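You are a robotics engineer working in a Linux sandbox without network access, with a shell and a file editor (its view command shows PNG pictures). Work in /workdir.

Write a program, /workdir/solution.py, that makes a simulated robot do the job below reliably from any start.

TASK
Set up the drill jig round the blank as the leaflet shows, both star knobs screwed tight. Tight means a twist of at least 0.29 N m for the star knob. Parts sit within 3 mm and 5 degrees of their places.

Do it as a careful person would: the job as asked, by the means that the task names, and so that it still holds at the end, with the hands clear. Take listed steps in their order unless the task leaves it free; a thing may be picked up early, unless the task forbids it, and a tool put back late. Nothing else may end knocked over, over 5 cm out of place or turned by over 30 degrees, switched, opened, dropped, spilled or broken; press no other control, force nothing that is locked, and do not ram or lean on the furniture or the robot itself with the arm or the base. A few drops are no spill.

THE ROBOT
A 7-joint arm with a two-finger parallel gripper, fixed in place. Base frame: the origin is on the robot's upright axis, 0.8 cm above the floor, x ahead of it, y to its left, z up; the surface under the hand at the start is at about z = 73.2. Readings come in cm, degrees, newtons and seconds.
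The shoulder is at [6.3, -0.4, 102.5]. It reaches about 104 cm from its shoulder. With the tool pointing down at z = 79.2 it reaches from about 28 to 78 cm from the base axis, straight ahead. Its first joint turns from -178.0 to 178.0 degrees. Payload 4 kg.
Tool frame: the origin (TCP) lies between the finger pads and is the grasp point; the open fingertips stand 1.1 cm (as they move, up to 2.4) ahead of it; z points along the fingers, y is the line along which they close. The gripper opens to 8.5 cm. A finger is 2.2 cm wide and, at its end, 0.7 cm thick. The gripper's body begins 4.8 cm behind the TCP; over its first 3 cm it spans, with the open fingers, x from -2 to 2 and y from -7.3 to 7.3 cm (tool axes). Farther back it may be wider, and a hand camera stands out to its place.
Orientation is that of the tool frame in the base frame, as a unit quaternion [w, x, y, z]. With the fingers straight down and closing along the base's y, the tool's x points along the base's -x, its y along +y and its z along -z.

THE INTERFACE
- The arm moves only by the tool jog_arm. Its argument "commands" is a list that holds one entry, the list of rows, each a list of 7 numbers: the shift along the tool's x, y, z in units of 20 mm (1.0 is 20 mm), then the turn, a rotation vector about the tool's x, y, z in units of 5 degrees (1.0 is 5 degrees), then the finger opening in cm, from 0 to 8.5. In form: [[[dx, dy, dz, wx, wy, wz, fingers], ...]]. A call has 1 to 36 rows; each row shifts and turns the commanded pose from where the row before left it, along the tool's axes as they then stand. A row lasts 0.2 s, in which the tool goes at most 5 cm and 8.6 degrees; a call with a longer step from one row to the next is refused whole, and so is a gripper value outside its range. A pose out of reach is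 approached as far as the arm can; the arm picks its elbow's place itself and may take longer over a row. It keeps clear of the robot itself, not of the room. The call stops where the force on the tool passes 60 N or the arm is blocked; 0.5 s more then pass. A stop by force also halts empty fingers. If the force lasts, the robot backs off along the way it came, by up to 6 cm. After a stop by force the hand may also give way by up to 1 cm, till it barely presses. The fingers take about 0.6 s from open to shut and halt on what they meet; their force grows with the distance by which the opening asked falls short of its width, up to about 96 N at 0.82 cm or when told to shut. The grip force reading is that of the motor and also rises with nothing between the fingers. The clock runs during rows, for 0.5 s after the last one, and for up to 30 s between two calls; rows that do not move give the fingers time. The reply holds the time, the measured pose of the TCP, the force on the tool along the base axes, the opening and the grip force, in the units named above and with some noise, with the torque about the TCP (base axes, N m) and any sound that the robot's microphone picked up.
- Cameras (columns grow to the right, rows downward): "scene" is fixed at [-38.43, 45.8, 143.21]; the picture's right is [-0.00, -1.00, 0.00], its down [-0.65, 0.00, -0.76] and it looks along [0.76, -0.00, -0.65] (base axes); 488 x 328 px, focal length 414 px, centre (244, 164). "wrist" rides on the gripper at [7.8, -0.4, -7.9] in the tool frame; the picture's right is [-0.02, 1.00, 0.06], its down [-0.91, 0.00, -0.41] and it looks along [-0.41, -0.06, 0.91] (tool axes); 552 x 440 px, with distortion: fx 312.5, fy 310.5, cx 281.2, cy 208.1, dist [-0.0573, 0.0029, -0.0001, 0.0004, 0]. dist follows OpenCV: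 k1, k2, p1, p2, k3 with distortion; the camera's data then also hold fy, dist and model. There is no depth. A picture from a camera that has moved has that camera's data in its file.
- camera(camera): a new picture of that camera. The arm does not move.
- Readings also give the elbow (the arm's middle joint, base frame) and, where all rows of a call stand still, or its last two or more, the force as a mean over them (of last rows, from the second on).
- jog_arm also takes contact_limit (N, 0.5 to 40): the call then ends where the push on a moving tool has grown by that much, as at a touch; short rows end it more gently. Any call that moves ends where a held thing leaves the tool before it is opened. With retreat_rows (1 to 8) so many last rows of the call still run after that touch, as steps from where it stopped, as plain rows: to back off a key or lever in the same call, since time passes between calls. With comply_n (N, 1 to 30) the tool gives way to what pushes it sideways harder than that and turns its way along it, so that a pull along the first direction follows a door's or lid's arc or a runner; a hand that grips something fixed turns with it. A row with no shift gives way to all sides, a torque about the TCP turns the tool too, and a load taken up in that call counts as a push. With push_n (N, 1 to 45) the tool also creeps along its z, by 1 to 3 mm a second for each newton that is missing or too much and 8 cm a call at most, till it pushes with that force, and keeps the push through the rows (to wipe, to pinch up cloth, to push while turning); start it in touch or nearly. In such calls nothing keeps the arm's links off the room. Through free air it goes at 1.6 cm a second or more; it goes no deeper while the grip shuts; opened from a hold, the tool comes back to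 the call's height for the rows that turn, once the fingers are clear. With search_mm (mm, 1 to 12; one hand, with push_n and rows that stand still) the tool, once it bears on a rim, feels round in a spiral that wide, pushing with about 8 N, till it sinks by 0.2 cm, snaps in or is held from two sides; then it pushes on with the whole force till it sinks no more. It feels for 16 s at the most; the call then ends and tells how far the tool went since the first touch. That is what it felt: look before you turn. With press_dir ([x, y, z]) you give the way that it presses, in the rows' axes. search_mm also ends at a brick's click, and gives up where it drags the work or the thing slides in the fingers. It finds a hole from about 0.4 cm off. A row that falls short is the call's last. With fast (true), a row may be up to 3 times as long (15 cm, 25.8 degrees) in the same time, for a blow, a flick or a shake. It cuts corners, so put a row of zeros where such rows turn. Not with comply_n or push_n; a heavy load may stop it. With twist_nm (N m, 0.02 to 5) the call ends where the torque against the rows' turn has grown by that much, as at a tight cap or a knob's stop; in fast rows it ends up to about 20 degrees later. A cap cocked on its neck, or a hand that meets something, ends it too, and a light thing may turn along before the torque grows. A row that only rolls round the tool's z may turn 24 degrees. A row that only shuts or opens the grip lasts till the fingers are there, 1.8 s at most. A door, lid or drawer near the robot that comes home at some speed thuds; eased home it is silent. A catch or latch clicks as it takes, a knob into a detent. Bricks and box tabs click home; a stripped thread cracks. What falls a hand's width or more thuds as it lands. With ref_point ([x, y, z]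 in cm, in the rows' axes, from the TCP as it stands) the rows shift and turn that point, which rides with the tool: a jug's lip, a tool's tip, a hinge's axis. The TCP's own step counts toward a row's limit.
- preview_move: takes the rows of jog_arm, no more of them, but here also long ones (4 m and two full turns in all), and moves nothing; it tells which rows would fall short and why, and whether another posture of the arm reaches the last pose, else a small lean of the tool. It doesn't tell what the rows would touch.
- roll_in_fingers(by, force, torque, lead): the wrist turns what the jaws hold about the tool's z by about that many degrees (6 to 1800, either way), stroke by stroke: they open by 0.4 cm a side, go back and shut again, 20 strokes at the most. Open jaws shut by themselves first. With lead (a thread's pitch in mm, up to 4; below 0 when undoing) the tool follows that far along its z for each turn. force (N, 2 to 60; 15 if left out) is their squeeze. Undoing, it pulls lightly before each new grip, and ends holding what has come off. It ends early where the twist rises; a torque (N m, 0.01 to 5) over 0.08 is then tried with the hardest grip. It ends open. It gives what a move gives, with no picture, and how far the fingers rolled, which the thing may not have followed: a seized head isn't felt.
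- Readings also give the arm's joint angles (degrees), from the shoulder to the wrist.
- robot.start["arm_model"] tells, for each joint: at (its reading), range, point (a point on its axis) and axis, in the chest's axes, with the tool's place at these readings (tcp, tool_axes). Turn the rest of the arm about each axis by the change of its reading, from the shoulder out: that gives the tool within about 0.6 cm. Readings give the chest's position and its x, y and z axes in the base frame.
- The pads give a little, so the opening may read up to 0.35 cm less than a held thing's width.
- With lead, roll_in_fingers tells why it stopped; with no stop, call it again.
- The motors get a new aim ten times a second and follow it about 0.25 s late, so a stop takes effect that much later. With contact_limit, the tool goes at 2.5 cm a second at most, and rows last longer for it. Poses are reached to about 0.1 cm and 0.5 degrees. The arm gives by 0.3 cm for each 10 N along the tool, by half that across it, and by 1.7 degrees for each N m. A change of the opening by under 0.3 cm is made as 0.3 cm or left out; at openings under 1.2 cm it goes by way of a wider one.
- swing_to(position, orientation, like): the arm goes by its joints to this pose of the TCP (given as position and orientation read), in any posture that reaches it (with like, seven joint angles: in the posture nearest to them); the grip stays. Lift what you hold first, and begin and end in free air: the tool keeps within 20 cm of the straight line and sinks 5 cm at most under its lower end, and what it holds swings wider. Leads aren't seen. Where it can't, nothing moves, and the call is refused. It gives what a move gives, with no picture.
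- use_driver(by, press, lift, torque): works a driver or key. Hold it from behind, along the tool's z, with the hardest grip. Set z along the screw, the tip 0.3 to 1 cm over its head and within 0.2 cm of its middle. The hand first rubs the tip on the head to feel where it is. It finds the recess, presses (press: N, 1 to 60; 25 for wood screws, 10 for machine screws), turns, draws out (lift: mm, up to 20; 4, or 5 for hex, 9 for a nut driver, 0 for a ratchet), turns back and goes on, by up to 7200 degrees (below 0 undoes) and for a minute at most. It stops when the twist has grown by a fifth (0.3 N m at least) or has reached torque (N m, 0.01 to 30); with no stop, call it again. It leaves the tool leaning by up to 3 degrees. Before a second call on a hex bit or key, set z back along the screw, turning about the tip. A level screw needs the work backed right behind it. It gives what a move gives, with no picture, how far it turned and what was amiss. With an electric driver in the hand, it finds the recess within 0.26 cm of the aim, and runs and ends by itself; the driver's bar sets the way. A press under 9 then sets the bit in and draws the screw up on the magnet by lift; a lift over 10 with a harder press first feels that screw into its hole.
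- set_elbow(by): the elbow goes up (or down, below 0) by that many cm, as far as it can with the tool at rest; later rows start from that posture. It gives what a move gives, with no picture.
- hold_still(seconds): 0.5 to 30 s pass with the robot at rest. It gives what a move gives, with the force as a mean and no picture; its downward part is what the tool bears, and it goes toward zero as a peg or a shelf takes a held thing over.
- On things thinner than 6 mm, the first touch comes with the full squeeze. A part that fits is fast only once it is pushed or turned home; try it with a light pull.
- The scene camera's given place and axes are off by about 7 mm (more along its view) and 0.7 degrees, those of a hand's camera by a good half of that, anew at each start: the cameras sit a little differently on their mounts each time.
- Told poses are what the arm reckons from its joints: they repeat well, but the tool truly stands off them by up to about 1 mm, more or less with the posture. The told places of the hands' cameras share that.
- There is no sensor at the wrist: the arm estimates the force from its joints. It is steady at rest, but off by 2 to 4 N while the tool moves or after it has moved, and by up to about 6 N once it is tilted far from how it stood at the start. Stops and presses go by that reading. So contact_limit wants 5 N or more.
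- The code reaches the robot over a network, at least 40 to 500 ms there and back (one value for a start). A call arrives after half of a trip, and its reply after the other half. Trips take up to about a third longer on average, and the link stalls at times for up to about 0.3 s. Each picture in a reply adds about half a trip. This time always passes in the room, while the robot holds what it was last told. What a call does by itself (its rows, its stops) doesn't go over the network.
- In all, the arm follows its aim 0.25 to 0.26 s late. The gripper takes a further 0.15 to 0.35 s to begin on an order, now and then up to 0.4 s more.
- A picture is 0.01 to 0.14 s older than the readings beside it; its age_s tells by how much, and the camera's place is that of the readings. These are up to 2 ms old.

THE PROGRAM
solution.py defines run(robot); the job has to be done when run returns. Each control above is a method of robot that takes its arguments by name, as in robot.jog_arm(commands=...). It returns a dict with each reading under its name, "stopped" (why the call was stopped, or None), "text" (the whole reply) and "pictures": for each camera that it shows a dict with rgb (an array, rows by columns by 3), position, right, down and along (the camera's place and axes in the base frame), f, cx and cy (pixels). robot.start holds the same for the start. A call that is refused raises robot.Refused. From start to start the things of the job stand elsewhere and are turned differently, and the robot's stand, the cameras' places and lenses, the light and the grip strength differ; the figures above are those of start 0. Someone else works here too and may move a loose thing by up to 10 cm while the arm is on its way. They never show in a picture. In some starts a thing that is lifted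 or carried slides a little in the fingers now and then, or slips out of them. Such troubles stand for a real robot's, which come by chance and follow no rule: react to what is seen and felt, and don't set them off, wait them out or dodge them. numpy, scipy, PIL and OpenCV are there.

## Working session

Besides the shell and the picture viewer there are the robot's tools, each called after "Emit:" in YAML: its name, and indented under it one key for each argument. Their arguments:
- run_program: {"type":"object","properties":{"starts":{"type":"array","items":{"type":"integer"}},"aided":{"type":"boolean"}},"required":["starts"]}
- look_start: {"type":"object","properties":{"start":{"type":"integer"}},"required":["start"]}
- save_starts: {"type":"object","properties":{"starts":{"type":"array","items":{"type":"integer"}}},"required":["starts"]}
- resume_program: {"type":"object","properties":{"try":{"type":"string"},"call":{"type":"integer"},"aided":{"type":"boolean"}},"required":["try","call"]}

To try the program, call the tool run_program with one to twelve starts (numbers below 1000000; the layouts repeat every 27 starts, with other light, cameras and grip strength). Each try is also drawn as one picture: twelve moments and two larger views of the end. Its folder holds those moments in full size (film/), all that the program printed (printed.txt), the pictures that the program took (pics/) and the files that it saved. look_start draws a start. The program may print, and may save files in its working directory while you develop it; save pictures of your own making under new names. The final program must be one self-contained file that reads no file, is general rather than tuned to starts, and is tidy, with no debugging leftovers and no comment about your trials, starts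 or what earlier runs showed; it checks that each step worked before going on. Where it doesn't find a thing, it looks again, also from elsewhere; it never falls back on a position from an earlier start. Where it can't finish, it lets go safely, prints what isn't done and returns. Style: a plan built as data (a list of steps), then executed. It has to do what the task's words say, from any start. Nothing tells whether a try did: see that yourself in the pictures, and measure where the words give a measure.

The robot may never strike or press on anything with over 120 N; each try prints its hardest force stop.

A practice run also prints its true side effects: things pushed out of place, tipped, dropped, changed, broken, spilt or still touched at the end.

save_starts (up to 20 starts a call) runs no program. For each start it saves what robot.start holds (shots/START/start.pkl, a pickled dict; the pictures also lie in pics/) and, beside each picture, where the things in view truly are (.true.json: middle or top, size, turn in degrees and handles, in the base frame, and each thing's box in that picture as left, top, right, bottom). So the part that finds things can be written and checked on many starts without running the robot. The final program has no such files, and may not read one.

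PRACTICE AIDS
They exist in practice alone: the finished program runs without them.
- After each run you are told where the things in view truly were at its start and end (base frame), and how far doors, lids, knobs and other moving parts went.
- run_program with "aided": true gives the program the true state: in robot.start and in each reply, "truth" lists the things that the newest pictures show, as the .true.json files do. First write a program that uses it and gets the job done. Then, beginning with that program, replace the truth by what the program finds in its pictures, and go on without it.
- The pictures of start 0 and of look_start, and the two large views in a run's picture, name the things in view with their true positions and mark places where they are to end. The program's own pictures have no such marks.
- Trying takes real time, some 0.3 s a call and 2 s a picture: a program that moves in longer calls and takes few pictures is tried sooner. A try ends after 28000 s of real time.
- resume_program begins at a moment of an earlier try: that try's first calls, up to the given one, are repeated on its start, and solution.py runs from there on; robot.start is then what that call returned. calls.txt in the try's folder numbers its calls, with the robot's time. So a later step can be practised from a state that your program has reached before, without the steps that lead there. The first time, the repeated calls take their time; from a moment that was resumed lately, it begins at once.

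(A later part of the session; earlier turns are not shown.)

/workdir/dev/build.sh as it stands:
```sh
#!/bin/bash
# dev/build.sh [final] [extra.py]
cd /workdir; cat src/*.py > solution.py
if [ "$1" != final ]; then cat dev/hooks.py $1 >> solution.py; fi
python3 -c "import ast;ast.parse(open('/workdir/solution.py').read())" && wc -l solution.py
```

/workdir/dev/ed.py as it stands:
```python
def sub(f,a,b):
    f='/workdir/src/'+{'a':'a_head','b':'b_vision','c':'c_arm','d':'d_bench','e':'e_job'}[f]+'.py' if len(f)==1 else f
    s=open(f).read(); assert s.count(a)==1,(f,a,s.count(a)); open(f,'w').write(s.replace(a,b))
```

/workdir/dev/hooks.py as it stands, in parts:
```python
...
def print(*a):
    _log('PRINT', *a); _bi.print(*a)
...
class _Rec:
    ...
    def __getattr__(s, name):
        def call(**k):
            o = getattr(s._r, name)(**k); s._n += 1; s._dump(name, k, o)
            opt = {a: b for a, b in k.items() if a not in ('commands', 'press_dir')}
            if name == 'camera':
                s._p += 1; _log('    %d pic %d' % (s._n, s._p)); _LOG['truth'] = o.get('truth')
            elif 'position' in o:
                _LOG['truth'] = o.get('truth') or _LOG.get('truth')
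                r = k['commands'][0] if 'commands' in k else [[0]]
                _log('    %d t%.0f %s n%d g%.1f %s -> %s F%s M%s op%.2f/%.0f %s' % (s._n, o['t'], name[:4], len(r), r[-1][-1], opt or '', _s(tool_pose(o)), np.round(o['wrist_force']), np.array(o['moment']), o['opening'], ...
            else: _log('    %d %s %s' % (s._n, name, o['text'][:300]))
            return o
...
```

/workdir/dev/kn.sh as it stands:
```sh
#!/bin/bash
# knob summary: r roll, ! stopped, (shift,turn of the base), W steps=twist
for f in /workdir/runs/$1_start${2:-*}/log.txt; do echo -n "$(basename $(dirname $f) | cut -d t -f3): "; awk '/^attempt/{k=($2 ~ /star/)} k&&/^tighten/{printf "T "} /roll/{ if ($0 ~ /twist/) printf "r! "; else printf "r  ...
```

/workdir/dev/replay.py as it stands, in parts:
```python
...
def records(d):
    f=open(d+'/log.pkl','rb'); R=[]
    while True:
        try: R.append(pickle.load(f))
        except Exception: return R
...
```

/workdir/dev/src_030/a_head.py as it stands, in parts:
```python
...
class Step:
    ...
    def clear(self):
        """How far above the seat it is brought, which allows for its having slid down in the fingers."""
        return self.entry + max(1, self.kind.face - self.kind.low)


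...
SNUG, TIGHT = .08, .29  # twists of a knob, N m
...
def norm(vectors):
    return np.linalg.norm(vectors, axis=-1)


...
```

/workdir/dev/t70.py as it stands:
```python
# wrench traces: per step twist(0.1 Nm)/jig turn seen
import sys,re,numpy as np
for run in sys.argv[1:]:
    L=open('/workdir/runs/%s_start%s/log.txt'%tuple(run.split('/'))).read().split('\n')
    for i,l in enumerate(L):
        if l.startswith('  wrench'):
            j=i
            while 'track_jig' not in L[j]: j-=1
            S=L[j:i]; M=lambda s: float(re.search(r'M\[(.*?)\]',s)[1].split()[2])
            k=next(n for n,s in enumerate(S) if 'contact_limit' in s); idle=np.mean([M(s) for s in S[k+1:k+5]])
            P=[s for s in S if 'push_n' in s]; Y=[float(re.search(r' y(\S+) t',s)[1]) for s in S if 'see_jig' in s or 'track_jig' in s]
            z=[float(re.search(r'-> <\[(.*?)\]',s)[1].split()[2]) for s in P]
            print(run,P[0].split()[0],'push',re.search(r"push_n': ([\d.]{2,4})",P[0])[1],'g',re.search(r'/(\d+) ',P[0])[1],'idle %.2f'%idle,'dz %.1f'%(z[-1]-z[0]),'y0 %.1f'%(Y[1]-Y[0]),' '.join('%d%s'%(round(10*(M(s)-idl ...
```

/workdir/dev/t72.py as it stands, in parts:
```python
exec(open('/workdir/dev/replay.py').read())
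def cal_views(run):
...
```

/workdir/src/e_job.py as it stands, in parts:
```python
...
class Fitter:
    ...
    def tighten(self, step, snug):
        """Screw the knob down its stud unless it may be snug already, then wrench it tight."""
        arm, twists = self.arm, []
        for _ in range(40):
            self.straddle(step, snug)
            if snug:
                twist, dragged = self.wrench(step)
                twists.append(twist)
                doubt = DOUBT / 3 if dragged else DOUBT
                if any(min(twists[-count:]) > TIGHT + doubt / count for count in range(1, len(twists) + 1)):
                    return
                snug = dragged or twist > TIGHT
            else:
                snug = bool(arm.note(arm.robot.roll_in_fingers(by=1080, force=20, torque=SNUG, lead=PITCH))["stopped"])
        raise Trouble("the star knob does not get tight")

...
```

```bash
cd /workdir; for r in 024 025 026 027 029 030; do dev/kn.sh $r | grep "(" | cut -c1-230; done; python3 - <<'E'
exec(open('/workdir/dev/replay.py').read())
R=records('/workdir/runs/032_start275')
for i,(n,k,o) in enumerate(R):
    if n=='roll_in_fingers': print(i,round(o['t']-R[i-1][2]['t'],1),(np.array(o['position'])-R[i-1][2]['position']).round(2),o['stopped'],'|',o['text'][:160].replace('\n',' / '))
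print(R[345][2]['text'])
E
```

```text
200: T r (0.7,1) r! (0.5,-0) W8=-0.00 r! W11=0.88 h0.13 | [the star knob is not where it was.] T r r r! W8=-0.00 r! W8=0.11 r! (0.4,1) W7=0.90 h-0.07 | 
210: T r r r! W8=0.02 r! W9=0.82 h0.12 | T r r (1.4,0) r W8=0.11 r! (3.0,-0) W11=0.25 r W8=0.07 r W8=0.14 r W18=0.35 r W18=0.33 r W8=0.19 r W18=0.52 r W8=0.16 r W18=0.63 [the star knob is not in its seat.] T (4.6,0) r! W8=0.07 r! 
212: T r r (0.4,0) r! W8=0.08 r! (0.4,-2) W16=0.50 (1.1,-0) r! W7=0.75 h0.09 | T r r r! W17=0.74 h0.20 | 
217: T r r r r! W8=0.08 r! W6=0.76 h0.14 | T r r r r! W12=0.43 r! (0.7,1) W6=0.75 (0.6,-2) h0.20 | T r! (0.7,-1) W6=0.84 h0.26 | T r! (0.6,-2) W5=0.83 (0.5,-3) h0.28 | [the star knob is +0.3 cm off its height.] T r! (0.5,-4) W9=0.
233: T r r r! W18=0.64 h0.03 | T r (0.5,1) r r! W18=0.58 W4=0.86 (0.5,-0) h0.07 | 
236: T r r r! W8=0.12 r! (0.7,-1) W18=0.67 h0.08 | T r r r! W8=0.17 r! W17=0.73 h0.12 | 
246: T r r r! W18=0.66 (0.7,-4) h0.05 | T r r r! W15=0.71 h0.22 | 
108: T r r r! W8=0.06 r! (0.9,-5) W14=0.71 h0.01 | T r r r! W9=0.15 r! (1.4,3) W18=0.90 (0.4,0) h-0.04 | 
247: T r r r! W8=0.03 r! W8=0.10 r! (0.6,-3) W5=0.34D (0.8,-3) W4=0.30D (0.8,-3) W3=0.46D (0.9,-4) h0.10 | T r r r! W8=0.23 r! W7=0.55D (0.3,-4) h0.04 | 
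257: T r r r! W8=0.20 r! W18=0.37 W18=0.65 h-0.12 | T r r (0.7,4) r r! W8=0.09 r! W14=0.44 W18=0.67 h-0.16 | 
281: T r r r! W10=0.35 W8=0.77 (0.5,-3) h0.12 | T r r r! W8=0.04 r! W6=0.73 h0.13 | 
260: T r r r! W8=0.12 r! W9=0.76D (0.9,-4) h-0.02 | T r r r! W8=0.14 r! W9=0.76 h0.11 | 
267: T r r r! W8=0.16 r! (1.4,-5) W8=0.27 r! (1.3,-7) W6=0.80 h0.19 | T r r r! W8=0.31 W5=0.79 h0.11 | 
298 62.7 [-0.07 -0.13 -0.16] None | t: 673.4 / position: [48.33, 44.86, 84.09] / orientation: [-0.001, -0.415, 0.91, -0.002] / wrist_force: [0.5, -1.2, 1.8] / mean force: [0.78, -0.76, 0.55] / moment: [0.03
303 62.3 [0.19 0.07 0.  ] None | t: 740.9 / position: [48.4, 45.02, 84.17] / orientation: [-0.002, -0.411, 0.912, 0.001] / wrist_force: [2.1, 1.2, 2.6] / mean force: [1.03, 0.38, 2.85] / moment: [-0.17, 
308 39.9 [ 0.07 -0.04 -0.02] the twist at the wrist rose to the torque asked for | t: 786.0 / position: [48.3, 44.94, 84.19] / orientation: [0.005, 0.963, 0.27, -0.001] / wrist_force: [1.7, 1.3, 1.1] / mean force: [1.73, 1.34, 1.25] / moment: [-0.19, 0.
345 12.7 [ 0.85  0.16 -0.02] the twist at the wrist rose to the torque asked for | t: 841.8 / position: [49.25, 45.06, 84.24] / orientation: [0.009, 0.925, 0.379, 0.003] / wrist_force: [1.0, 0.3, 1.3] / mean force: [1.86, 0.66, 1.33] / moment: [-0.06, 0
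382 12.6 [ 0.36  0.13 -0.13] the twist at the wrist rose to the torque asked for | t: 898.2 / position: [49.83, 45.32, 84.16] / orientation: [0.002, 0.927, 0.376, 0.006] / wrist_force: [1.6, 0.5, 1.3] / mean force: [2.15, 0.92, 1.47] / moment: [-0.22, 0
429 61.8 [ 0.04  0.04 -0.18] None | t: 1034.8 / position: [38.16, 59.26, 84.04] / orientation: [0.006, -0.596, 0.803, -0.002] / wrist_force: [1.8, -1.0, 1.9] / mean force: [1.18, -0.9, 1.81] / moment: [0.19
434 62.6 [-0.03  0.05 -0.05] None | t: 1102.5 / position: [38.19, 59.19, 84.18] / orientation: [-0.001, -0.598, 0.801, 0.001] / wrist_force: [1.5, -0.5, 1.6] / mean force: [1.22, -0.84, 1.85] / moment: [0.0
439 40.2 [-0.04  0.03 -0.07] the twist at the wrist rose to the torque asked for | t: 1147.5 / position: [38.13, 59.22, 84.18] / orientation: [0.004, 0.931, 0.365, 0.002] / wrist_force: [2.3, 0.8, -0.1] / mean force: [2.28, 0.76, -0.1] / moment: [0.02, 
476 13.4 [ 0.49  0.64 -0.02] the twist at the wrist rose to the torque asked for | t: 1202.8 / position: [38.59, 59.83, 84.23] / orientation: [-0.008, 0.883, 0.469, 0.002] / wrist_force: [0.0, -0.9, 3.3] / mean force: [0.67, 0.67, 2.74] / moment: [0.06,
t: 841.8
position: [49.25, 45.06, 84.24]
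orientation: [0.009, 0.925, 0.379, 0.003]
wrist_force: [1.0, 0.3, 1.3]
mean force: [1.86, 0.66, 1.33]
moment: [-0.06, 0.0, -0.05]
opening: 5.75
grasp_force: 0.1
joint angles: [43.3, 53.6, -7.6, 60.0, 7.9, 67.0, -6.4]
elbow: [30.98, 22.79, 127.49]
chest position: [0.0, 0.0, 102.47]
chest axes: [[1.0, 0.0, 0.0], [0.0, 1.0, 0.0], [0.0, 0.0, 1.0]]
fingers rolled: 1.0
strokes: 2
stopped: the twist at the wrist rose to the torque asked for
```

```bash
cd /workdir; cat > dev/t74.py <<'E'
exec(open('/workdir/dev/replay.py').read())
for d in sorted(sum((glob.glob('/workdir/runs/%s_start*'%a) for a in sys.argv[1:]),[])):
    R=records(d); s=''; w=[]
    for i,(n,k,o) in enumerate(R):
        isw=n=='jog_arm' and k.get('push_n',0)>=12 and len(k['commands'][0])==3 and k['commands'][0][0][5]>0
        if isw: w.append(o['moment'][2])
        elif n!='camera' and w: s+='W%d=%.2f '%(len(w),np.mean(w[-4:])); w=[]
        if n=='roll_in_fingers' and o['stopped']: s+='r%d%s '%(o['fingers rolled'],'*'*int(norm((np.array(o['position'])-R[i-1][2]['position'])[:2])>.3))
        if n=='jog_arm' and k.get('push_n')==8 and not s.endswith('| '): s+='| '
    print(d[-3:],s)
E
python3 dev/t74.py 029 030 032
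```

```text
108 | r312 W8=0.03 r1 W14=0.76 | r476 W9=0.19 r1* W18=0.93 
246 | r270 W15=0.80 | r270 W18=0.56 W6=0.77 
247 | r398 W8=-0.07 r0 W8=-0.02 r0 W5=0.44 W4=0.35 W3=0.75 | r399 W8=0.16 r0 W7=0.46 
255 | r245 W8=0.15 r0 W18=0.58 | r270 W8=0.15 r0 W18=0.58 W18=0.29 
257 | r425 W8=0.10 r2 W18=0.24 W18=0.30 | r218 W8=0.08 r1 W14=0.08 W18=0.37 
281 | r322 W10=0.16 W8=0.85 | r322 W8=-0.05 r1 W6=0.78 
259 | r605 W8=0.17 r1 W11=0.76 | r605 W8=0.24 r1 W9=0.71 
260 | r271 W8=0.07 r1 W9=0.23 | r296 W8=0.03 r1 W9=0.83 
261 | r296 W16=0.70 | r296 W18=0.52 
262 
263 | r587 W8=-0.10 r1 W13=0.75 | r605 W18=0.45 W6=0.84 
264 | r245 W15=0.75 | r271 W13=0.60 
265 | r295 W18=0.53 | r322 W18=0.69 
266 | r502 W18=0.92 | r553 W18=0.88 
267 | r295 W8=-0.21 r1* W8=-0.22 r1 W6=0.78 | r321 W8=0.09 W5=0.70 
268 | r580 W18=0.87 | r579 W8=-0.06 r0 W5=0.82 
269 | r425 W18=0.66 | r407 W8=0.01 r0 W10=0.83 
270 | r331 W9=0.28 r1 W16=0.93 | r321 W8=0.30 r1 W9=0.98 
262 | r96 W8=0.07 r2 W4=0.68 | r119 W18=0.62 
271 | r193 W8=-0.20 r0 W15=0.56 | r143 W8=-0.23 r1 W10=0.51 
272 | r630 W18=0.68 | r380 W8=0.08 r260 W13=0.83 
273 | r270 W18=0.60 | r245 W18=0.69 
274 | r399 W18=0.46 | r541 W16=0.58 
275 | r244 W8=-0.05 r1* W8=0.03 r2* W5=0.81 | r245 W8=-0.03 r1* W4=0.99 
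276 | r681 W8=0.05 r1 W9=0.85 | r657 W9=0.15 r1 W13=0.90 
277 | r682 W8=-0.02 r1 W11=0.95 | r682 W18=0.84 
278 | r193 W14=0.65 | r194 W18=0.83 
279 | r119 W8=-0.14 r1 W8=-0.06 W4=0.49 | r120 W9=-0.04 r1 W18=0.57 
280 | r541 W8=0.14 r0 W8=0.68 | r553 W8=0.03 r1 W5=0.78 
282 | r245 W8=-0.11 r1* W8=0.07 r1 W9=0.04 W3=1.03 | r245 W16=-0.05 W4=0.73 
```

```bash
cd /workdir; python3 dev/t70.py 032/272 | cut -c1-200 | head -12; n=$(grep -n "does not go in" runs/032_start277/log.txt | cut -d: -f1); m=$(grep -n "^insert #14" runs/032_start277/log.txt | head -1 | cut -d: -f1); sed -n "$((m-2)),$((n+12))p" runs/032_start277/log.txt | grep -v " pic \|see_jig" | cut -c1-175 | sed 's/jog_ //; s/J\[.*//; s/view #14:star knob => //; s/t0.0 //; s/M\[[^]]*\]//; s/as was.*/STOP/'
```

```text
032/272 320 push 14.2 g 35 idle 0.14 dz -0.2 y0 -0.3 1 0 2 0 2 3 4 5 1 3 4 7 6 8 5 6 6 5  0.63 
032/272 403 push 14.3 g 34 idle -0.01 dz -0.0 y0 0.2 0 0 0 0 1 1 1 1  0.09 
032/272 440 push 14.2 g 34 idle 0.12 dz -0.1 y0 0.2 2 2 0 1 4 5 2 5 2 5 5 9 9  0.71 
    322 t560 n1 g0.0  -> <[47.51 53.75 77.86] [74.47 -0.02  0.16]> F[ 1. -1.  3.]  op3.89/85    
  close_on <star knob [47.46 53.7  73.97] y51.1 m0.70> => None <star knob [-0.06  0.    3.89] y23.4 t180.0 m0.70>
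insert #14:star knob
    323 t568 n34 g0.0  -> <[56.45 30.27 86.28] [72.02  0.13  0.19]> F[1. 0. 1.]  op3.89/85    
  see_held view => True <star knob [-0.13 -0.01  3.89] y23.0 t180.0 m0.58><star knob [56.39 30.16 82.39] y49.1 t0.2 m0.58>
  track_jig None <jig base [53.59 38.68 73.97] y108.6 m0.72>
    325 t569 n1 g0.0  -> <[56.4  30.42 86.14] [72.02  0.13  0.19]> F[1. 0. 1.]  op3.89/86    
    326 t571 n16 g0.0 {'contact_limit': 8} -> <[56.44 30.39 85.13] [72.02  0.13  0.19]> F[ 2. -1.  1.]  op3.89/86  STOP
    327 t577 n20 g0.0 {'push_n': 8} -> <[56.34 30.16 85.07] [-127.13    0.51    0.  ]> F[-3. -6.  9.]  op3.89/85    
    328 t578 n1 g0.0  -> <[56.33 30.17 85.07] [-126.92    0.56    0.1 ]> F[-4. -5.  8.]  op3.89/85    
    329 t582 n19 g0.0 {'contact_limit': 5} -> <[56.41 30.4  85.94] [-126.61   -0.      0.  ]> F[-1. -1.  1.]  op3.89/85    
  start_thread => False 
    330 t583 n1 g0.0  -> <[56.44 30.37 86.37] [-126.61    0.05    0.1 ]> F[ 0. -1.  1.]  op3.89/85    
    331 t588 n25 g0.0  -> <[56.4  30.41 86.26] [71.45  0.16  0.03]> F[-0. -1.  2.]  op3.89/84    
  see_held view => True <star knob [-0.21  0.02  3.89] y23.8 t180.0 m0.40><star knob [56.36 30.21 82.37] y47.6 t0.2 m0.40>
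  track_jig None <jig base [53.58 38.71 73.97] y108.6 m0.72>
    333 t590 n1 g0.0  -> <[56.45 30.6  86.18] [71.45  0.16  0.03]> F[-1. -1.  2.]  op3.89/85    
    334 t592 n16 g0.0 {'contact_limit': 8} -> <[56.51 30.52 85.15] [71.45  0.16  0.03]> F[ 0. -1.  2.]  op3.89/85  STOP
    335 t598 n20 g0.0 {'push_n': 8} -> <[56.36 30.13 85.1 ] [-126.51    0.82    0.1 ]> F[-4. -7.  6.]  op3.89/85    
    336 t599 n1 g0.0  -> <[56.35 30.12 85.1 ] [-126.41    0.77   -0.  ]> F[-4. -6.  5.]  op3.89/85    
    337 t603 n19 g0.0 {'contact_limit': 5} -> <[56.48 30.57 86.1 ] [-126.41   -0.1     0.05]> F[-2.  0. -0.]  op3.89/85    
  start_thread => False 
    338 t604 n1 g0.0  -> <[56.49 30.57 86.31] [-126.41   -0.1     0.05]> F[-2.  0.  1.]  op3.89/85    
    339 t610 n25 g0.0  -> <[56.53 30.58 86.29] [72.18 -0.16 -0.03]> F[0. 0. 1.]  op3.89/85    
  see_held view => False <star knob [-0.21  0.02  3.89] y23.8 t180.0 m0.40><star knob [56.49 30.36 82.4 ] y48.4 t0.1 m0.40>
PRINT Picture 9 of the leaflet: the star knob does not go in.
let_go
set_down
    341 t613 n14 g0.0  -> <[60.35 23.15 78.81] [24.24  0.14  0.09]> F[1. 0. 2.]  op3.89/85    
    342 t617 n13 g0.0 {'contact_limit': 6} -> <[60.38 23.23 77.93] [24.24  0.14  0.09]> F[ 1. -1.  4.]  op3.89/84  STOP
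    343 t618 n1 g5.0  -> <[60.38 23.23 77.93] [24.24  0.14  0.09]> F[ 1. -1.  3.]  op4.97/0    
    344 t619 n5 g5.0  -> <[60.37 23.21 81.93] [24.24  0.14  0.09]> F[-0. -1. -0.]  op4.97/0    
    345 t621 n6 g5.0  -> <[60.32 23.12 91.96] [24.24  0.14  0.09]> F[0. 0. 0.]  op5.00/0    
    346 t624 n11 g8.5  -> <[45.4  46.77 95.06] [29.73 29.85  0.48]> F[-0. -0.  1.]  op8.51/0    
    348 t627 n8 g8.5  -> <[37.4  63.1  94.59] [29.96 31.79 -0.22]> F[-1.  0.  2.]  op8.51/0    
    350 t629 n6 g8.5  -> <[28.61 54.27 96.09] [30.38 10.25  0.07]> F[-0.  0.  3.]  op8.51/0    
```

```bash
cd /workdir; python3 dev/t74.py 029 030 032 | grep -o "=[-0-9.]* r[0-9]*" | awk '{n++; r=substr($2,2)+0; if (r<3) s++} END{print n" repeat rolls,", s" of them under 3 degrees"}'; cat > /tmp/e.py <<'E'
exec(open('dev/ed.py').read())
sub('e','''                snug = dragged or twist > TIGHT
            else:
''','''                snug = dragged or twist > TIGHT or len(twists) < 3
            else:
                twists.clear()
''')
E
python3 /tmp/e.py; dev/build.sh; rm -rf dev/src_032; cp -r src dev/src_032
```

```text
37 repeat rolls, 36 of them under 3 degrees
1884 solution.py
```

Emit:
run_program:
  starts: [275,283,284,285,286,287,288,289,290,291,292,294]

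```text
start 275: the program ran to its end; ended at 1313 s after 543 calls; force stops 0; side effects: none; picture: runs/033_start275/film.png
truly, at the start (base frame, cm): jig base middle [40.9, 50.1, 77.6], turned -35.0 degrees; locating pin middle [31.8, 64.9, 75.6], turned 142.0 degrees; rest button middle [18.7, 58.7, 75.1], turned 162.0 degrees; locating pin middle [22.3, 60.6, 75.6], turned 135.0 degrees; rest button middle [26.6, 54.9, 75.1], turned 71.0 degrees; aluminium blank middle [22.3, 69.8, 74.6], turned -29.0 degrees; bush plate middle [27.3, 39.1, 75.6], turned 140.0 degrees; gold drill bush middle [36.5, 82.2, 75.1], turned -18.0 degrees; black drill bush middle [18.5, 64.3, 75.1], turned -139.0 degrees; black drill bush middle [60.2, 37.9, 75.1], turned 77.0 degrees; gold drill bush middle [38.6, 42.2, 75.1], turned 89.0 degrees; spacer middle [31.5, 47.6, 75.5], turned -35.0 degrees; thick washer middle [47.3, 35.6, 75.8], turned 145.0 degrees; spacer middle [45.7, 21.3, 75.5], turned -168.0 degrees; thick washer middle [54.7, 32.1, 75.8], turned -35.0 degrees; star knob middle [41.6, 37.5, 75.6], turned -49.0 degrees
truly, at the end (base frame, cm): jig base middle [41.1, 51.8, 77.6], turned -32.0 degrees; aluminium blank middle [41.1, 51.8, 77.6], turned 148.0 degrees; bush plate middle [41.1, 51.8, 79.3], turned -32.0 degrees; gold drill bush middle [37.5, 54.0, 79.8], turned -33.0 degrees; black drill bush middle [39.9, 52.5, 79.8], turned -64.0 degrees; black drill bush middle [42.3, 51.0, 79.8], turned -170.0 degrees; gold drill bush middle [44.7, 49.5, 79.8], turned 70.0 degrees; spacer middle [48.8, 46.9, 77.3], turned -131.0 degrees; thick washer middle [48.8, 46.9, 80.1], turned 94.0 degrees; thick washer middle [33.4, 56.6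, 80.1], turned 5.0 degrees; star knob middle [48.8, 46.9, 81.9], turned -163.0 degrees; star knob middle [33.4, 56.6, 81.9], turned -96.0 degrees; plate rest middle [28.6, 41.0, 74.6], turned -52.0 degrees; drill jig leaflet middle [54.9, 63.4, 86.8], turned -44.0 degrees; pin rail middle [12.6, 58.8, 75.8], turned -46.0 degrees; washer pegs middle [50.9, 33.8, 74.9], turned -25.0 degrees
Picture 9 of the leaflet: the star knob left the fingers.
The jig is set up and both knobs are tight.

start 283: the program ran to its end; ended at 1232 s after 488 calls; force stops 0; side effects: none; picture: runs/033_start283/film.png
truly, at the start (base frame, cm): jig base middle [59.1, 16.6, 77.9], turned -73.0 degrees; locating pin middle [48.3, 39.6, 75.9], turned 166.0 degrees; rest button middle [54.0, 29.7, 75.4], turned 4.0 degrees; locating pin middle [35.5, 38.6, 75.9], turned 156.0 degrees; rest button middle [56.4, 0.1, 75.4], turned 55.0 degrees; aluminium blank middle [61.2, -9.6, 74.8], turned 95.0 degrees; bush plate middle [45.7, 6.3, 75.9], turned 104.0 degrees; gold drill bush middle [48.2, 28.1, 75.4], turned 139.0 degrees; black drill bush middle [53.1, 40.0, 75.4], turned 173.0 degrees; black drill bush middle [68.6, -15.1, 75.4], turned -15.0 degrees; gold drill bush middle [67.6, 17.6, 75.4], turned -18.0 degrees; spacer middle [66.3, 23.9, 75.7], turned 158.0 degrees; thick washer middle [71.1, 46.9, 75.9], turned -169.0 degrees; spacer middle [59.2, 38.5, 75.7], turned 93.0 degrees; thick washer middle [62.8, 44.8, 75.9], turned 21.0 degrees; star knob middle [50.2, -12.1, 75.8], turned 94.0 degrees
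truly, at the end (base frame, cm): jig base middle [59.5, 16.8, 77.9], turned -73.0 degrees; rest button middle [61.2, 17.3, 76.1], turned 101.0 degrees; aluminium blank middle [59.5, 16.8, 77.8], turned 107.0 degrees; bush plate middle [59.5, 16.8, 79.6], turned 106.0 degrees; gold drill bush middle [60.8, 12.7, 80.0], turned 124.0 degrees; black drill bush middle [59.9, 15.5, 80.0], turned -129.0 degrees; black drill bush middle [59.2, 18.2, 80.0], turned 103.0 degrees; gold drill bush middle [58.4, 20.9, 80.0], turned -104.0 degrees; spacer middle [62.1, 8.0, 77.5], turned 24.0 degrees; thick washer middle [57.0, 25.6, 80.3], turned -145.0 degrees; thick washer middle [62.2, 8.1, 80.3], turned -38.0 degrees; star knob middle [56.9, 25.6, 82.2], turned 159.0 degrees; star knob middle [62.2, 8.0, 82.2], turned 13.0 degrees; drill jig leaflet middle [80.2, 20.9, 87.8], turned -77.0 degrees; pin rail middle [39.3, 35.8, 74.9], turned -84.0 degrees; plate rest middle [46.4, 7.7, 74.8], turned -87.0 degrees
The jig is set up and both knobs are tight.

start 284: the program ran to its end; ended at 2861 s after 1915 calls; force stops 0; side effects: none; picture: runs/033_start284/film.png
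truly, at the start (base frame, cm): jig base middle [36.4, 63.3, 77.5], turned -44.0 degrees; locating pin middle [21.9, 64.5, 75.6], turned 9.0 degrees; rest button middle [42.0, 43.8, 75.1], turned 91.0 degrees; locating pin middle [36.1, 36.6, 75.6], turned 163.0 degrees; rest button middle [23.6, 74.4, 75.1], turned 56.0 degrees; aluminium blank middle [13.9, 76.6, 74.6], turned -28.0 degrees; bush plate middle [27.8, 46.4, 75.8], turned 141.0 degrees; gold drill bush middle [52.3, 30.7, 75.1], turned 151.0 degrees; black drill bush middle [45.2, 35.3, 75.1], turned 62.0 degrees; black drill bush middle [11.8, 65.3, 75.1], turned -161.0 degrees; gold drill bush middle [16.3, 87.0, 75.1], turned -43.0 degrees; spacer middle [38.0, 46.5, 75.5], turned -32.0 degrees; thick washer middle [47.9, 41.6, 75.7], turned -31.0 degrees; spacer middle [57.1, 51.6, 75.5], turned -173.0 degrees; thick washer middle [54.9, 36.6, 75.7], turned 134.0 degrees; star knob middle [7.5, 70.1, 75.5], turned 88.0 degrees
truly, at the end (base frame, cm): jig base middle [35.6, 63.0, 77.5], turned -39.0 degrees; aluminium blank middle [35.7, 63.0, 77.5], turned -39.0 degrees; bush plate middle [35.6, 63.0, 79.1], turned 141.0 degrees; gold drill bush middle [32.5, 65.5, 79.5], turned -177.0 degrees; black drill bush middle [34.6, 63.9, 79.5], turned 155.0 degrees; black drill bush middle [36.7, 62.2, 79.5], turned -94.0 degrees; gold drill bush middle [38.7, 60.5, 79.5], turned -80.0 degrees; thick washer middle [42.3, 57.5, 79.8], turned 20.0 degrees; spacer middle [29.0, 68.5, 77.2], turned -92.0 degrees; thick washer middle [29.0, 68.5, 79.8], turned -174.0 degrees; star knob middle [29.0, 68.4, 81.6], turned 139.0 degrees; star knob middle [42.3, 57.5, 81.6], turned -159.0 degrees; drill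 jig leaflet middle [47.4, 77.2, 88.1], turned -36.0 degrees; plate rest middle [26.0, 47.5, 74.7], turned -33.0 degrees; pin rail middle [6.7, 62.1, 74.7], turned -36.0 degrees; washer pegs middle [51.4, 39.1, 75.0], turned -36.0 degrees
Picture 9 of the leaflet: the star knob does not get tight.
The jig is set up and both knobs are tight.

start 285: the program ran to its end; ended at 1303 s after 504 calls; force stops 0; side effects: none; picture: runs/033_start285/film.png
truly, at the start (base frame, cm): jig base middle [29.0, 54.8, 78.8], turned -36.0 degrees; locating pin middle [4.8, 61.6, 76.7], turned -46.0 degrees; rest button middle [-2.6, 66.0, 76.1], turned 36.0 degrees; locating pin middle [26.5, 46.3, 76.7], turned 39.0 degrees; rest button middle [3.5, 77.1, 76.1], turned -28.0 degrees; aluminium blank middle [11.8, 70.1, 75.5], turned -54.0 degrees; bush plate middle [17.0, 40.6, 76.7], turned 162.0 degrees; gold drill bush middle [37.9, 29.1, 76.1], turned -103.0 degrees; black drill bush middle [42.7, 44.5, 76.1], turned -112.0 degrees; black drill bush middle [0.1, 49.9, 76.1], turned 18.0 degrees; gold drill bush middle [12.6, 53.2, 76.1], turned 176.0 degrees; spacer middle [28.7, 65.5, 76.5], turned -60.0 degrees; thick washer middle [42.5, 38.3, 76.8], turned -72.0 degrees; spacer middle [10.0, 58.7, 76.5], turned -153.0 degrees; thick washer middle [48.4, 32.7, 76.8], turned -58.0 degrees; star knob middle [29.7, 32.2, 76.6], turned 109.0 degrees
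truly, at the end (base frame, cm): 
The jig is set up and both knobs are tight.

start 286: the program ran to its end; ended at 1142 s after 485 calls; force stops 0; side effects: none; picture: runs/033_start286/film.png
truly, at the start (base frame, cm): jig base middle [39.7, 57.6, 77.5], turned -38.0 degrees; locating pin middle [1.0, 63.5, 75.4], turned 24.0 degrees; rest button middle [30.6, 54.2, 74.9], turned 130.0 degrees; locating pin middle [26.2, 43.0, 75.4], turned -127.0 degrees; rest button middle [52.9, 48.4, 74.9], turned 168.0 degrees; aluminium blank middle [47.7, 35.0, 74.4], turned 167.0 degrees; bush plate middle [29.5, 46.8, 75.4], turned 146.0 degrees; gold drill bush middle [14.8, 71.7, 74.9], turned -93.0 degrees; black drill bush middle [43.5, 43.5, 74.9], turned 129.0 degrees; black drill bush middle [18.8, 49.9, 74.9], turned -57.0 degrees; gold drill bush middle [71.4, 50.2, 74.9], turned -62.0 degrees; spacer middle [23.8, 73.2, 75.3], turned -116.0 degrees; thick washer middle [21.6, 60.6, 75.4], turned 54.0 degrees; spacer middle [34.7, 52.2, 75.3], turned -89.0 degrees; thick washer middle [26.6, 67.4, 75.4], turned -125.0 degrees; star knob middle [23.3, 86.4, 75.4], turned 52.0 degrees
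truly, at the end (base frame, cm): jig base middle [39.6, 57.5, 77.5], turned -39.0 degrees; aluminium blank middle [39.6, 57.5, 77.4], turned -39.0 degrees; bush plate middle [39.6, 57.5, 79.2], turned 141.0 degrees; gold drill bush middle [43.0, 54.9, 79.6], turned -119.0 degrees; black drill bush middle [40.8, 56.6, 79.6], turned -137.0 degrees; black drill bush middle [38.5, 58.4, 79.6], turned 12.0 degrees; gold drill bush middle [36.2, 60.2, 79.6], turned -51.0 degrees; spacer middle [32.4, 63.3, 77.1], turned -59.0 degrees; thick washer middle [46.8, 51.7, 79.9], turned 65.0 degrees; thick washer middle [32.4, 63.3, 79.9], turned -176.0 degrees; star knob middle [32.4, 63.2, 81.8], turned -24.0 degrees; star knob middle [46.8, 51.7, 81.8], turned 68.0 degrees; washer pegs middle [24.1, 63.9, 74.6], turned 54.0 degrees; drill jig leaflet middle [49.4, 73.0, 86.6], turned -44.0 degrees; plate rest middle [30.4, 46.8, 74.3], turned -37.0 degrees; pin rail middle [11.1, 61.0, 74.4], turned -37.0 degrees
The jig is set up and both knobs are tight.

start 287: the program ran to its end; ended at 1540 s after 613 calls; force stops 0; side effects: none; picture: runs/033_start287/film.png
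truly, at the start (base frame, cm): jig base middle [29.8, 50.9, 77.2], turned -32.0 degrees; locating pin middle [4.2, 76.8, 75.1], turned 136.0 degrees; rest button middle [29.3, 41.4, 74.6], turned -27.0 degrees; locating pin middle [1.3, 58.3, 75.1], turned 29.0 degrees; rest button middle [7.0, 44.6, 74.6], turned 64.0 degrees; aluminium blank middle [10.6, 67.0, 74.0], turned -38.0 degrees; bush plate middle [18.3, 38.2, 75.1], turned -28.0 degrees; gold drill bush middle [-5.3, 50.1, 74.6], turned 43.0 degrees; black drill bush middle [21.0, 66.0, 74.6], turned -135.0 degrees; black drill bush middle [55.4, 44.7, 74.6], turned -76.0 degrees; gold drill bush middle [16.0, 77.7, 74.6], turned 92.0 degrees; spacer middle [5.4, 55.2, 74.9], turned -105.0 degrees; thick washer middle [34.4, 33.9, 75.0], turned 160.0 degrees; spacer middle [14.0, 50.4, 74.9], turned 167.0 degrees; thick washer middle [41.4, 30.2, 75.0], turned 137.0 degrees; star knob middle [48.3, 44.3, 75.0], turned 134.0 degrees
truly, at the end (base frame, cm): jig base middle [29.9, 50.9, 77.2], turned -32.0 degrees; aluminium blank middle [29.9, 50.9, 77.1], turned -32.0 degrees; bush plate middle [29.9, 50.9, 78.9], turned -32.0 degrees; gold drill bush middle [26.1, 53.3, 79.4], turned 4.0 degrees; black drill bush middle [28.6, 51.7, 79.4], turned -71.0 degrees; black drill bush middle [31.1, 50.2, 79.4], turned 27.0 degrees; gold drill bush middle [33.6, 48.6, 79.4], turned 64.0 degrees; thick washer middle [37.9, 45.8, 79.7], turned 103.0 degrees; spacer middle [37.8, 45.9, 76.8], turned 63.0 degrees; thick washer middle [21.9, 55.9, 79.7], turned 176.0 degrees; star knob middle [37.9, 45.9, 81.6], turned -9.0 degrees; star knob middle [21.9, 55.9, 81.6], turned 50.0 degrees; plate rest middle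 [19.8, 39.3, 74.0], turned -28.0 degrees; drill jig leaflet middle [44.0, 68.2, 86.0], turned -33.0 degrees; pin rail middle [-0.3, 53.3, 74.0], turned -33.0 degrees; washer pegs middle [37.8, 31.9, 74.3], turned -27.0 degrees
Picture 3 of the leaflet: the locating pin is not where it was.
Picture 4 of the leaflet: the blank left the fingers.
Picture 7 of the leaflet: no black bush is in sight.
The jig is set up and both knobs are tight.

start 288: the program ran to its end; ended at 1085 s after 476 calls; force stops 0; side effects: none; picture: runs/033_start288/film.png
truly, at the start (base frame, cm): jig base middle [43.5, 42.3, 78.0], turned -62.0 degrees; locating pin middle [17.1, 46.1, 75.9], turned 86.0 degrees; rest button middle [37.2, 58.3, 75.4], turned 68.0 degrees; locating pin middle [60.6, 29.9, 75.9], turned -53.0 degrees; rest button middle [45.6, 10.2, 75.4], turned -90.0 degrees; aluminium blank middle [27.9, 65.0, 74.8], turned -50.0 degrees; bush plate middle [27.5, 35.9, 75.8], turned 125.0 degrees; gold drill bush middle [38.6, 68.9, 75.4], turned 11.0 degrees; black drill bush middle [49.3, 48.8, 75.4], turned -166.0 degrees; black drill bush middle [27.0, 47.0, 75.4], turned 68.0 degrees; gold drill bush middle [30.1, 43.4, 75.4], turned 42.0 degrees; spacer middle [35.4, 38.7, 75.7], turned -60.0 degrees; thick washer middle [47.3, 19.1, 76.0], turned -22.0 degrees; spacer middle [21.2, 60.5, 75.7], turned 82.0 degrees; thick washer middle [53.9, 13.5, 76.0], turned -27.0 degrees; star knob middle [62.2, 21.7, 75.8], turned 21.0 degrees
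truly, at the end (base frame, cm): jig base middle [43.5, 42.3, 78.0], turned -62.0 degrees; aluminium blank middle [43.5, 42.4, 78.0], turned -62.0 degrees; bush plate middle [43.5, 42.4, 79.8], turned 118.0 degrees; gold drill bush middle [41.4, 46.3, 80.3], turned 32.0 degrees; black drill bush middle [44.2, 41.1, 80.3], turned -37.0 degrees; black drill bush middle [42.8, 43.7, 80.3], turned 161.0 degrees; gold drill bush middle [45.6, 38.4, 80.3], turned 4.0 degrees; thick washer middle [48.0, 33.8, 80.6], turned 11.0 degrees; spacer middle [39.0, 50.9, 77.7], turned 117.0 degrees; thick washer middle [39.0, 50.8, 80.6], turned 7.0 degrees; star knob middle [39.0, 50.8, 82.6], turned -104.0 degrees; star knob middle [48.0, 33.8, 82.6], turned 41.0 degrees; drill jig leaflet middle [59.9, 54.7, 86.8], turned -54.0 degrees; plate rest middle [29.9, 34.3, 74.7], turned -53.0 degrees; pin rail middle [16.3, 54.8, 74.8], turned -55.0 degrees; washer pegs middle [50.5, 16.2, 75.1], turned -40.0 degrees
The jig is set up and both knobs are tight.

start 289: the program ran to its end; ended at 1262 s after 571 calls; force stops 0; side effects: none; picture: runs/033_start289/film.png
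truly, at the start (base frame, cm): jig base middle [40.9, 44.8, 77.1], turned -45.0 degrees; locating pin middle [55.6, 15.5, 75.2], turned 85.0 degrees; rest button middle [26.9, 53.7, 74.7], turned 179.0 degrees; rest button middle [17.0, 62.0, 74.7], turned -65.0 degrees; aluminium blank middle [24.5, 66.1, 74.2], turned -29.0 degrees; bush plate middle [30.7, 35.8, 75.2], turned -40.0 degrees; gold drill bush middle [34.3, 60.3, 74.7], turned -72.0 degrees; black drill bush middle [35.0, 40.2, 74.7], turned -166.0 degrees; black drill bush middle [32.3, 56.1, 74.7], turned -140.0 degrees; gold drill bush middle [42.5, 19.7, 74.7], turned -59.0 degrees; spacer middle [31.8, 42.6, 75.0], turned 97.0 degrees; thick washer middle [52.6, 34.4, 75.3], turned 116.0 degrees; spacer middle [69.0, 27.8, 75.0], turned 164.0 degrees; thick washer middle [57.9, 29.1, 75.3], turned 142.0 degrees; star knob middle [41.9, 54.9, 75.1], turned 178.0 degrees; star knob middle [18.0, 56.1, 75.1], turned -100.0 degrees
truly, at the end (base frame, cm): 
Picture 5 of the leaflet: the spacer left the fingers.
The jig is set up and both knobs are tight.

start 290: the program ran to its end; ended at 1279 s after 549 calls; force stops 0; side effects: none; picture: runs/033_start290/film.png
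truly, at the start (base frame, cm): jig base middle [31.7, 52.9, 77.2], turned -61.0 degrees; locating pin middle [25.8, 72.0, 75.2], turned 177.0 degrees; rest button middle [14.9, 56.6, 74.8], turned 42.0 degrees; locating pin middle [6.3, 65.8, 75.2], turned -108.0 degrees; rest button middle [26.3, 82.6, 74.8], turned -153.0 degrees; aluminium blank middle [19.6, 71.0, 74.2], turned -47.0 degrees; bush plate middle [22.8, 40.7, 75.4], turned 113.0 degrees; gold drill bush middle [37.3, 60.1, 74.8], turned 166.0 degrees; black drill bush middle [58.1, 39.6, 74.8], turned 140.0 degrees; black drill bush middle [15.7, 63.0, 74.8], turned 176.0 degrees; gold drill bush middle [21.7, 79.2, 74.8], turned 103.0 degrees; spacer middle [53.3, 38.0, 75.1], turned 96.0 degrees; thick washer middle [34.1, 34.2, 75.5], turned -5.0 degrees; spacer middle [24.6, 51.3, 75.1], turned -51.0 degrees; thick washer middle [41.6, 31.2, 75.5], turned 160.0 degrees; star knob middle [41.5, 55.5, 75.2], turned -128.0 degrees
truly, at the end (base frame, cm): jig base middle [32.5, 53.9, 77.2], turned -68.0 degrees; aluminium blank middle [32.5, 53.9, 77.1], turned -68.0 degrees; bush plate middle [32.5, 53.9, 78.7], turned 112.0 degrees; gold drill bush middle [34.1, 50.2, 79.2], turned 137.0 degrees; black drill bush middle [32.0, 55.2, 79.2], turned -153.0 degrees; black drill bush middle [33.0, 52.7, 79.2], turned -155.0 degrees; gold drill bush middle [31.0, 57.6, 79.2], turned 83.0 degrees; thick washer middle [35.7, 45.9, 79.4], turned -11.0 degrees; spacer middle [35.8, 46.0, 76.8], turned 25.0 degrees; thick washer middle [29.3, 61.8, 79.4], turned 176.0 degrees; star knob middle [35.8, 45.9, 81.2], turned 78.0 degrees; star knob middle [29.3, 61.9, 81.2], turned -160.0 degrees;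 drill jig leaflet middle [48.1, 68.3, 86.8], turned -44.0 degrees; plate rest middle [22.3, 42.5, 74.3], turned -60.0 degrees; pin rail middle [4.5, 61.0, 74.3], turned -46.0 degrees; washer pegs middle [37.9, 32.7, 74.7], turned -21.0 degrees
The jig is set up and both knobs are tight.

start 291: the program ran to its end; ended at 1353 s after 511 calls; force stops 0; side effects: none; picture: runs/033_start291/film.png
truly, at the start (base frame, cm): jig base middle [51.4, 40.2, 78.1], turned -58.0 degrees; locating pin middle [23.9, 61.3, 76.2], turned -124.0 degrees; rest button middle [70.2, 22.0, 75.7], turned 87.0 degrees; locating pin middle [25.6, 58.4, 76.2], turned 50.0 degrees; rest button middle [68.7, 27.2, 75.7], turned -16.0 degrees; aluminium blank middle [35.7, 63.5, 75.1], turned 123.0 degrees; bush plate middle [38.3, 33.7, 76.3], turned 127.0 degrees; gold drill bush middle [33.2, 55.0, 75.7], turned -159.0 degrees; black drill bush middle [14.5, 53.6, 75.7], turned 134.0 degrees; black drill bush middle [55.1, 13.7, 75.7], turned -94.0 degrees; gold drill bush middle [40.9, 41.2, 75.7], turned -12.0 degrees; spacer middle [31.0, 59.3, 76.0], turned -25.0 degrees; thick washer middle [62.9, 25.4, 76.3], turned -56.0 degrees; spacer middle [36.8, 47.2, 76.0], turned -136.0 degrees; thick washer middle [64.8, 17.9, 76.3], turned -104.0 degrees; star knob middle [56.3, 8.4, 76.1], turned -56.0 degrees
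truly, at the end (base frame, cm): jig base middle [51.5, 40.6, 78.1], turned -58.0 degrees; aluminium blank middle [51.5, 40.7, 78.1], turned 122.0 degrees; bush plate middle [51.4, 40.7, 79.7], turned 122.0 degrees; gold drill bush middle [49.3, 44.2, 80.2], turned -173.0 degrees; black drill bush middle [50.7, 41.9, 80.2], turned 173.0 degrees; black drill bush middle [52.2, 39.5, 80.2], turned -35.0 degrees; gold drill bush middle [53.6, 37.2, 80.2], turned -21.0 degrees; thick washer middle [56.1, 33.2, 80.5], turned 91.0 degrees; thick washer middle [46.8, 48.1, 80.5], turned -53.0 degrees; star knob middle [46.7, 48.1, 82.3], turned -136.0 degrees; star knob middle [56.2, 33.2, 82.3], turned -111.0 degrees; drill jig leaflet middle [66.4, 56.1, 87.1], turned -50.0 degrees; plate rest middle [37.8, 34.8, 75.2], turned -42.0 degrees; pin rail middle [23.3, 51.2, 75.2], turned -50.0 degrees; washer pegs middle [63.9, 21.6, 75.5], turned -77.0 degrees
Picture 8 of the leaflet: the washer left the fingers.
The jig is set up and both knobs are tight.

start 292: the program ran to its end; ended at 1774 s after 775 calls; force stops 0; side effects: none; picture: runs/033_start292/film.png
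truly, at the start (base frame, cm): jig base middle [47.0, 50.8, 77.4], turned 121.0 degrees; locating pin middle [16.3, 66.4, 75.5], turned -75.0 degrees; rest button middle [59.4, 33.9, 75.0], turned 82.0 degrees; locating pin middle [23.3, 48.7, 75.5], turned -149.0 degrees; rest button middle [44.8, 37.5, 75.0], turned -76.0 degrees; aluminium blank middle [27.8, 75.3, 74.4], turned -46.0 degrees; bush plate middle [37.0, 33.4, 75.6], turned -54.0 degrees; gold drill bush middle [27.3, 58.4, 75.0], turned -17.0 degrees; black drill bush middle [21.0, 60.7, 75.0], turned -10.0 degrees; black drill bush middle [47.9, 24.7, 75.0], turned 129.0 degrees; gold drill bush middle [37.3, 66.7, 75.0], turned 46.0 degrees; spacer middle [21.5, 65.7, 75.3], turned -143.0 degrees; thick washer middle [50.4, 28.7, 75.6], turned -40.0 degrees; spacer middle [70.5, 37.9, 75.3], turned -58.0 degrees; thick washer middle [57.5, 25.5, 75.6], turned 169.0 degrees; star knob middle [28.5, 48.4, 75.4], turned -30.0 degrees
truly, at the end (base frame, cm): jig base middle [46.5, 50.8, 77.4], turned 124.0 degrees; aluminium blank middle [46.5, 50.8, 77.4], turned -56.0 degrees; bush plate middle [46.5, 50.8, 79.1], turned -56.0 degrees; gold drill bush middle [44.2, 54.3, 79.5], turned -25.0 degrees; black drill bush middle [45.8, 52.0, 79.5], turned 42.0 degrees; black drill bush middle [47.2, 49.7, 79.5], turned -180.0 degrees; gold drill bush middle [48.8, 47.4, 79.5], turned 26.0 degrees; thick washer middle [51.4, 43.4, 79.8], turned -1.0 degrees; spacer middle [51.4, 43.5, 77.1], turned 34.0 degrees; thick washer middle [41.6, 58.1, 79.8], turned -163.0 degrees; star knob middle [51.5, 43.5, 81.6], turned 129.0 degrees; star knob middle [41.6, 58.2, 81.6], turned -150.0 degrees;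 drill jig leaflet middle [57.4, 66.7, 88.0], turned -46.0 degrees; plate rest middle [37.2, 36.0, 74.5], turned -61.0 degrees; pin rail middle [14.0, 58.1, 75.6], turned -52.0 degrees; washer pegs middle [53.9, 27.1, 74.8], turned -25.0 degrees
Picture 2 of the leaflet: the rest button is not where it was.
Picture 2 of the leaflet: the rest button left the fingers.
Picture 9 of the leaflet: the star knob left the fingers.
The jig is set up and both knobs are tight.

start 294: the program ran to its end; ended at 1051 s after 496 calls; force stops 0; side effects: none; picture: runs/033_start294/film.png
truly, at the start (base frame, cm): jig base middle [57.5, 32.7, 77.7], turned -70.0 degrees; locating pin middle [71.2, 5.5, 75.7], turned -47.0 degrees; rest button middle [45.5, 45.0, 75.3], turned -105.0 degrees; locating pin middle [45.9, 39.3, 75.7], turned 99.0 degrees; rest button middle [45.8, 61.2, 75.3], turned -62.0 degrees; aluminium blank middle [53.8, 52.1, 74.7], turned -43.0 degrees; bush plate middle [43.4, 26.5, 75.9], turned 100.0 degrees; gold drill bush middle [67.4, 63.0, 75.3], turned -152.0 degrees; black drill bush middle [39.2, 38.3, 75.3], turned -157.0 degrees; black drill bush middle [35.0, 48.6, 75.3], turned -14.0 degrees; gold drill bush middle [84.0, 11.1, 75.3], turned -46.0 degrees; spacer middle [64.5, 14.7, 75.6], turned -154.0 degrees; thick washer middle [54.7, 10.6, 75.8], turned 97.0 degrees; spacer middle [47.1, 50.8, 75.6], turned 30.0 degrees; thick washer middle [57.5, 2.8, 75.8], turned -84.0 degrees; star knob middle [50.5, 2.0, 75.7], turned 154.0 degrees
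truly, at the end (base frame, cm): jig base middle [57.5, 32.7, 77.7], turned -70.0 degrees; aluminium blank middle [57.6, 32.7, 77.6], turned -70.0 degrees; bush plate middle [57.6, 32.7, 79.3], turned 110.0 degrees; gold drill bush middle [59.0, 28.9, 79.7], turned -67.0 degrees; black drill bush middle [58.0, 31.4, 79.7], turned 85.0 degrees; black drill bush middle [57.1, 34.0, 79.7], turned 48.0 degrees; gold drill bush middle [56.2, 36.6, 79.7], turned -21.0 degrees; thick washer middle [60.5, 24.4, 80.0], turned 145.0 degrees; thick washer middle [54.6, 40.9, 80.0], turned -34.0 degrees; star knob middle [50.5, 2.0, 75.7], turned 154.0 degrees; star knob middle [43.6, 55.5, 75.7], turned 68.0 degrees; plate rest middle [45.9, 25.7, 74.8], turned -75.0 degrees; pin rail middle [38.9, 51.8, 75.9], turned -75.0 degrees; drill jig leaflet middle [78.4, 40.9, 86.7], turned -74.0 degrees; washer pegs middle [56.1, 6.7, 75.0], turned -70.0 degrees
Picture 8 of the leaflet: the washer is not in its seat.
Picture 8 of the leaflet: the washer is not in its seat.
Picture 8 of the leaflet: the washer is not in its seat.
Picture 8 of the leaflet: the washer is not in its seat.
Picture 8 of the leaflet: the washer is not in its seat.
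Picture 8 of the leaflet: the washer is not in its seat.
Picture 8 of the leaflet: the washer is not in its seat.
Picture 8 of the leaflet: the washer is not in its seat.
Stopped. Not fitted: washer, star knob, star knob
```

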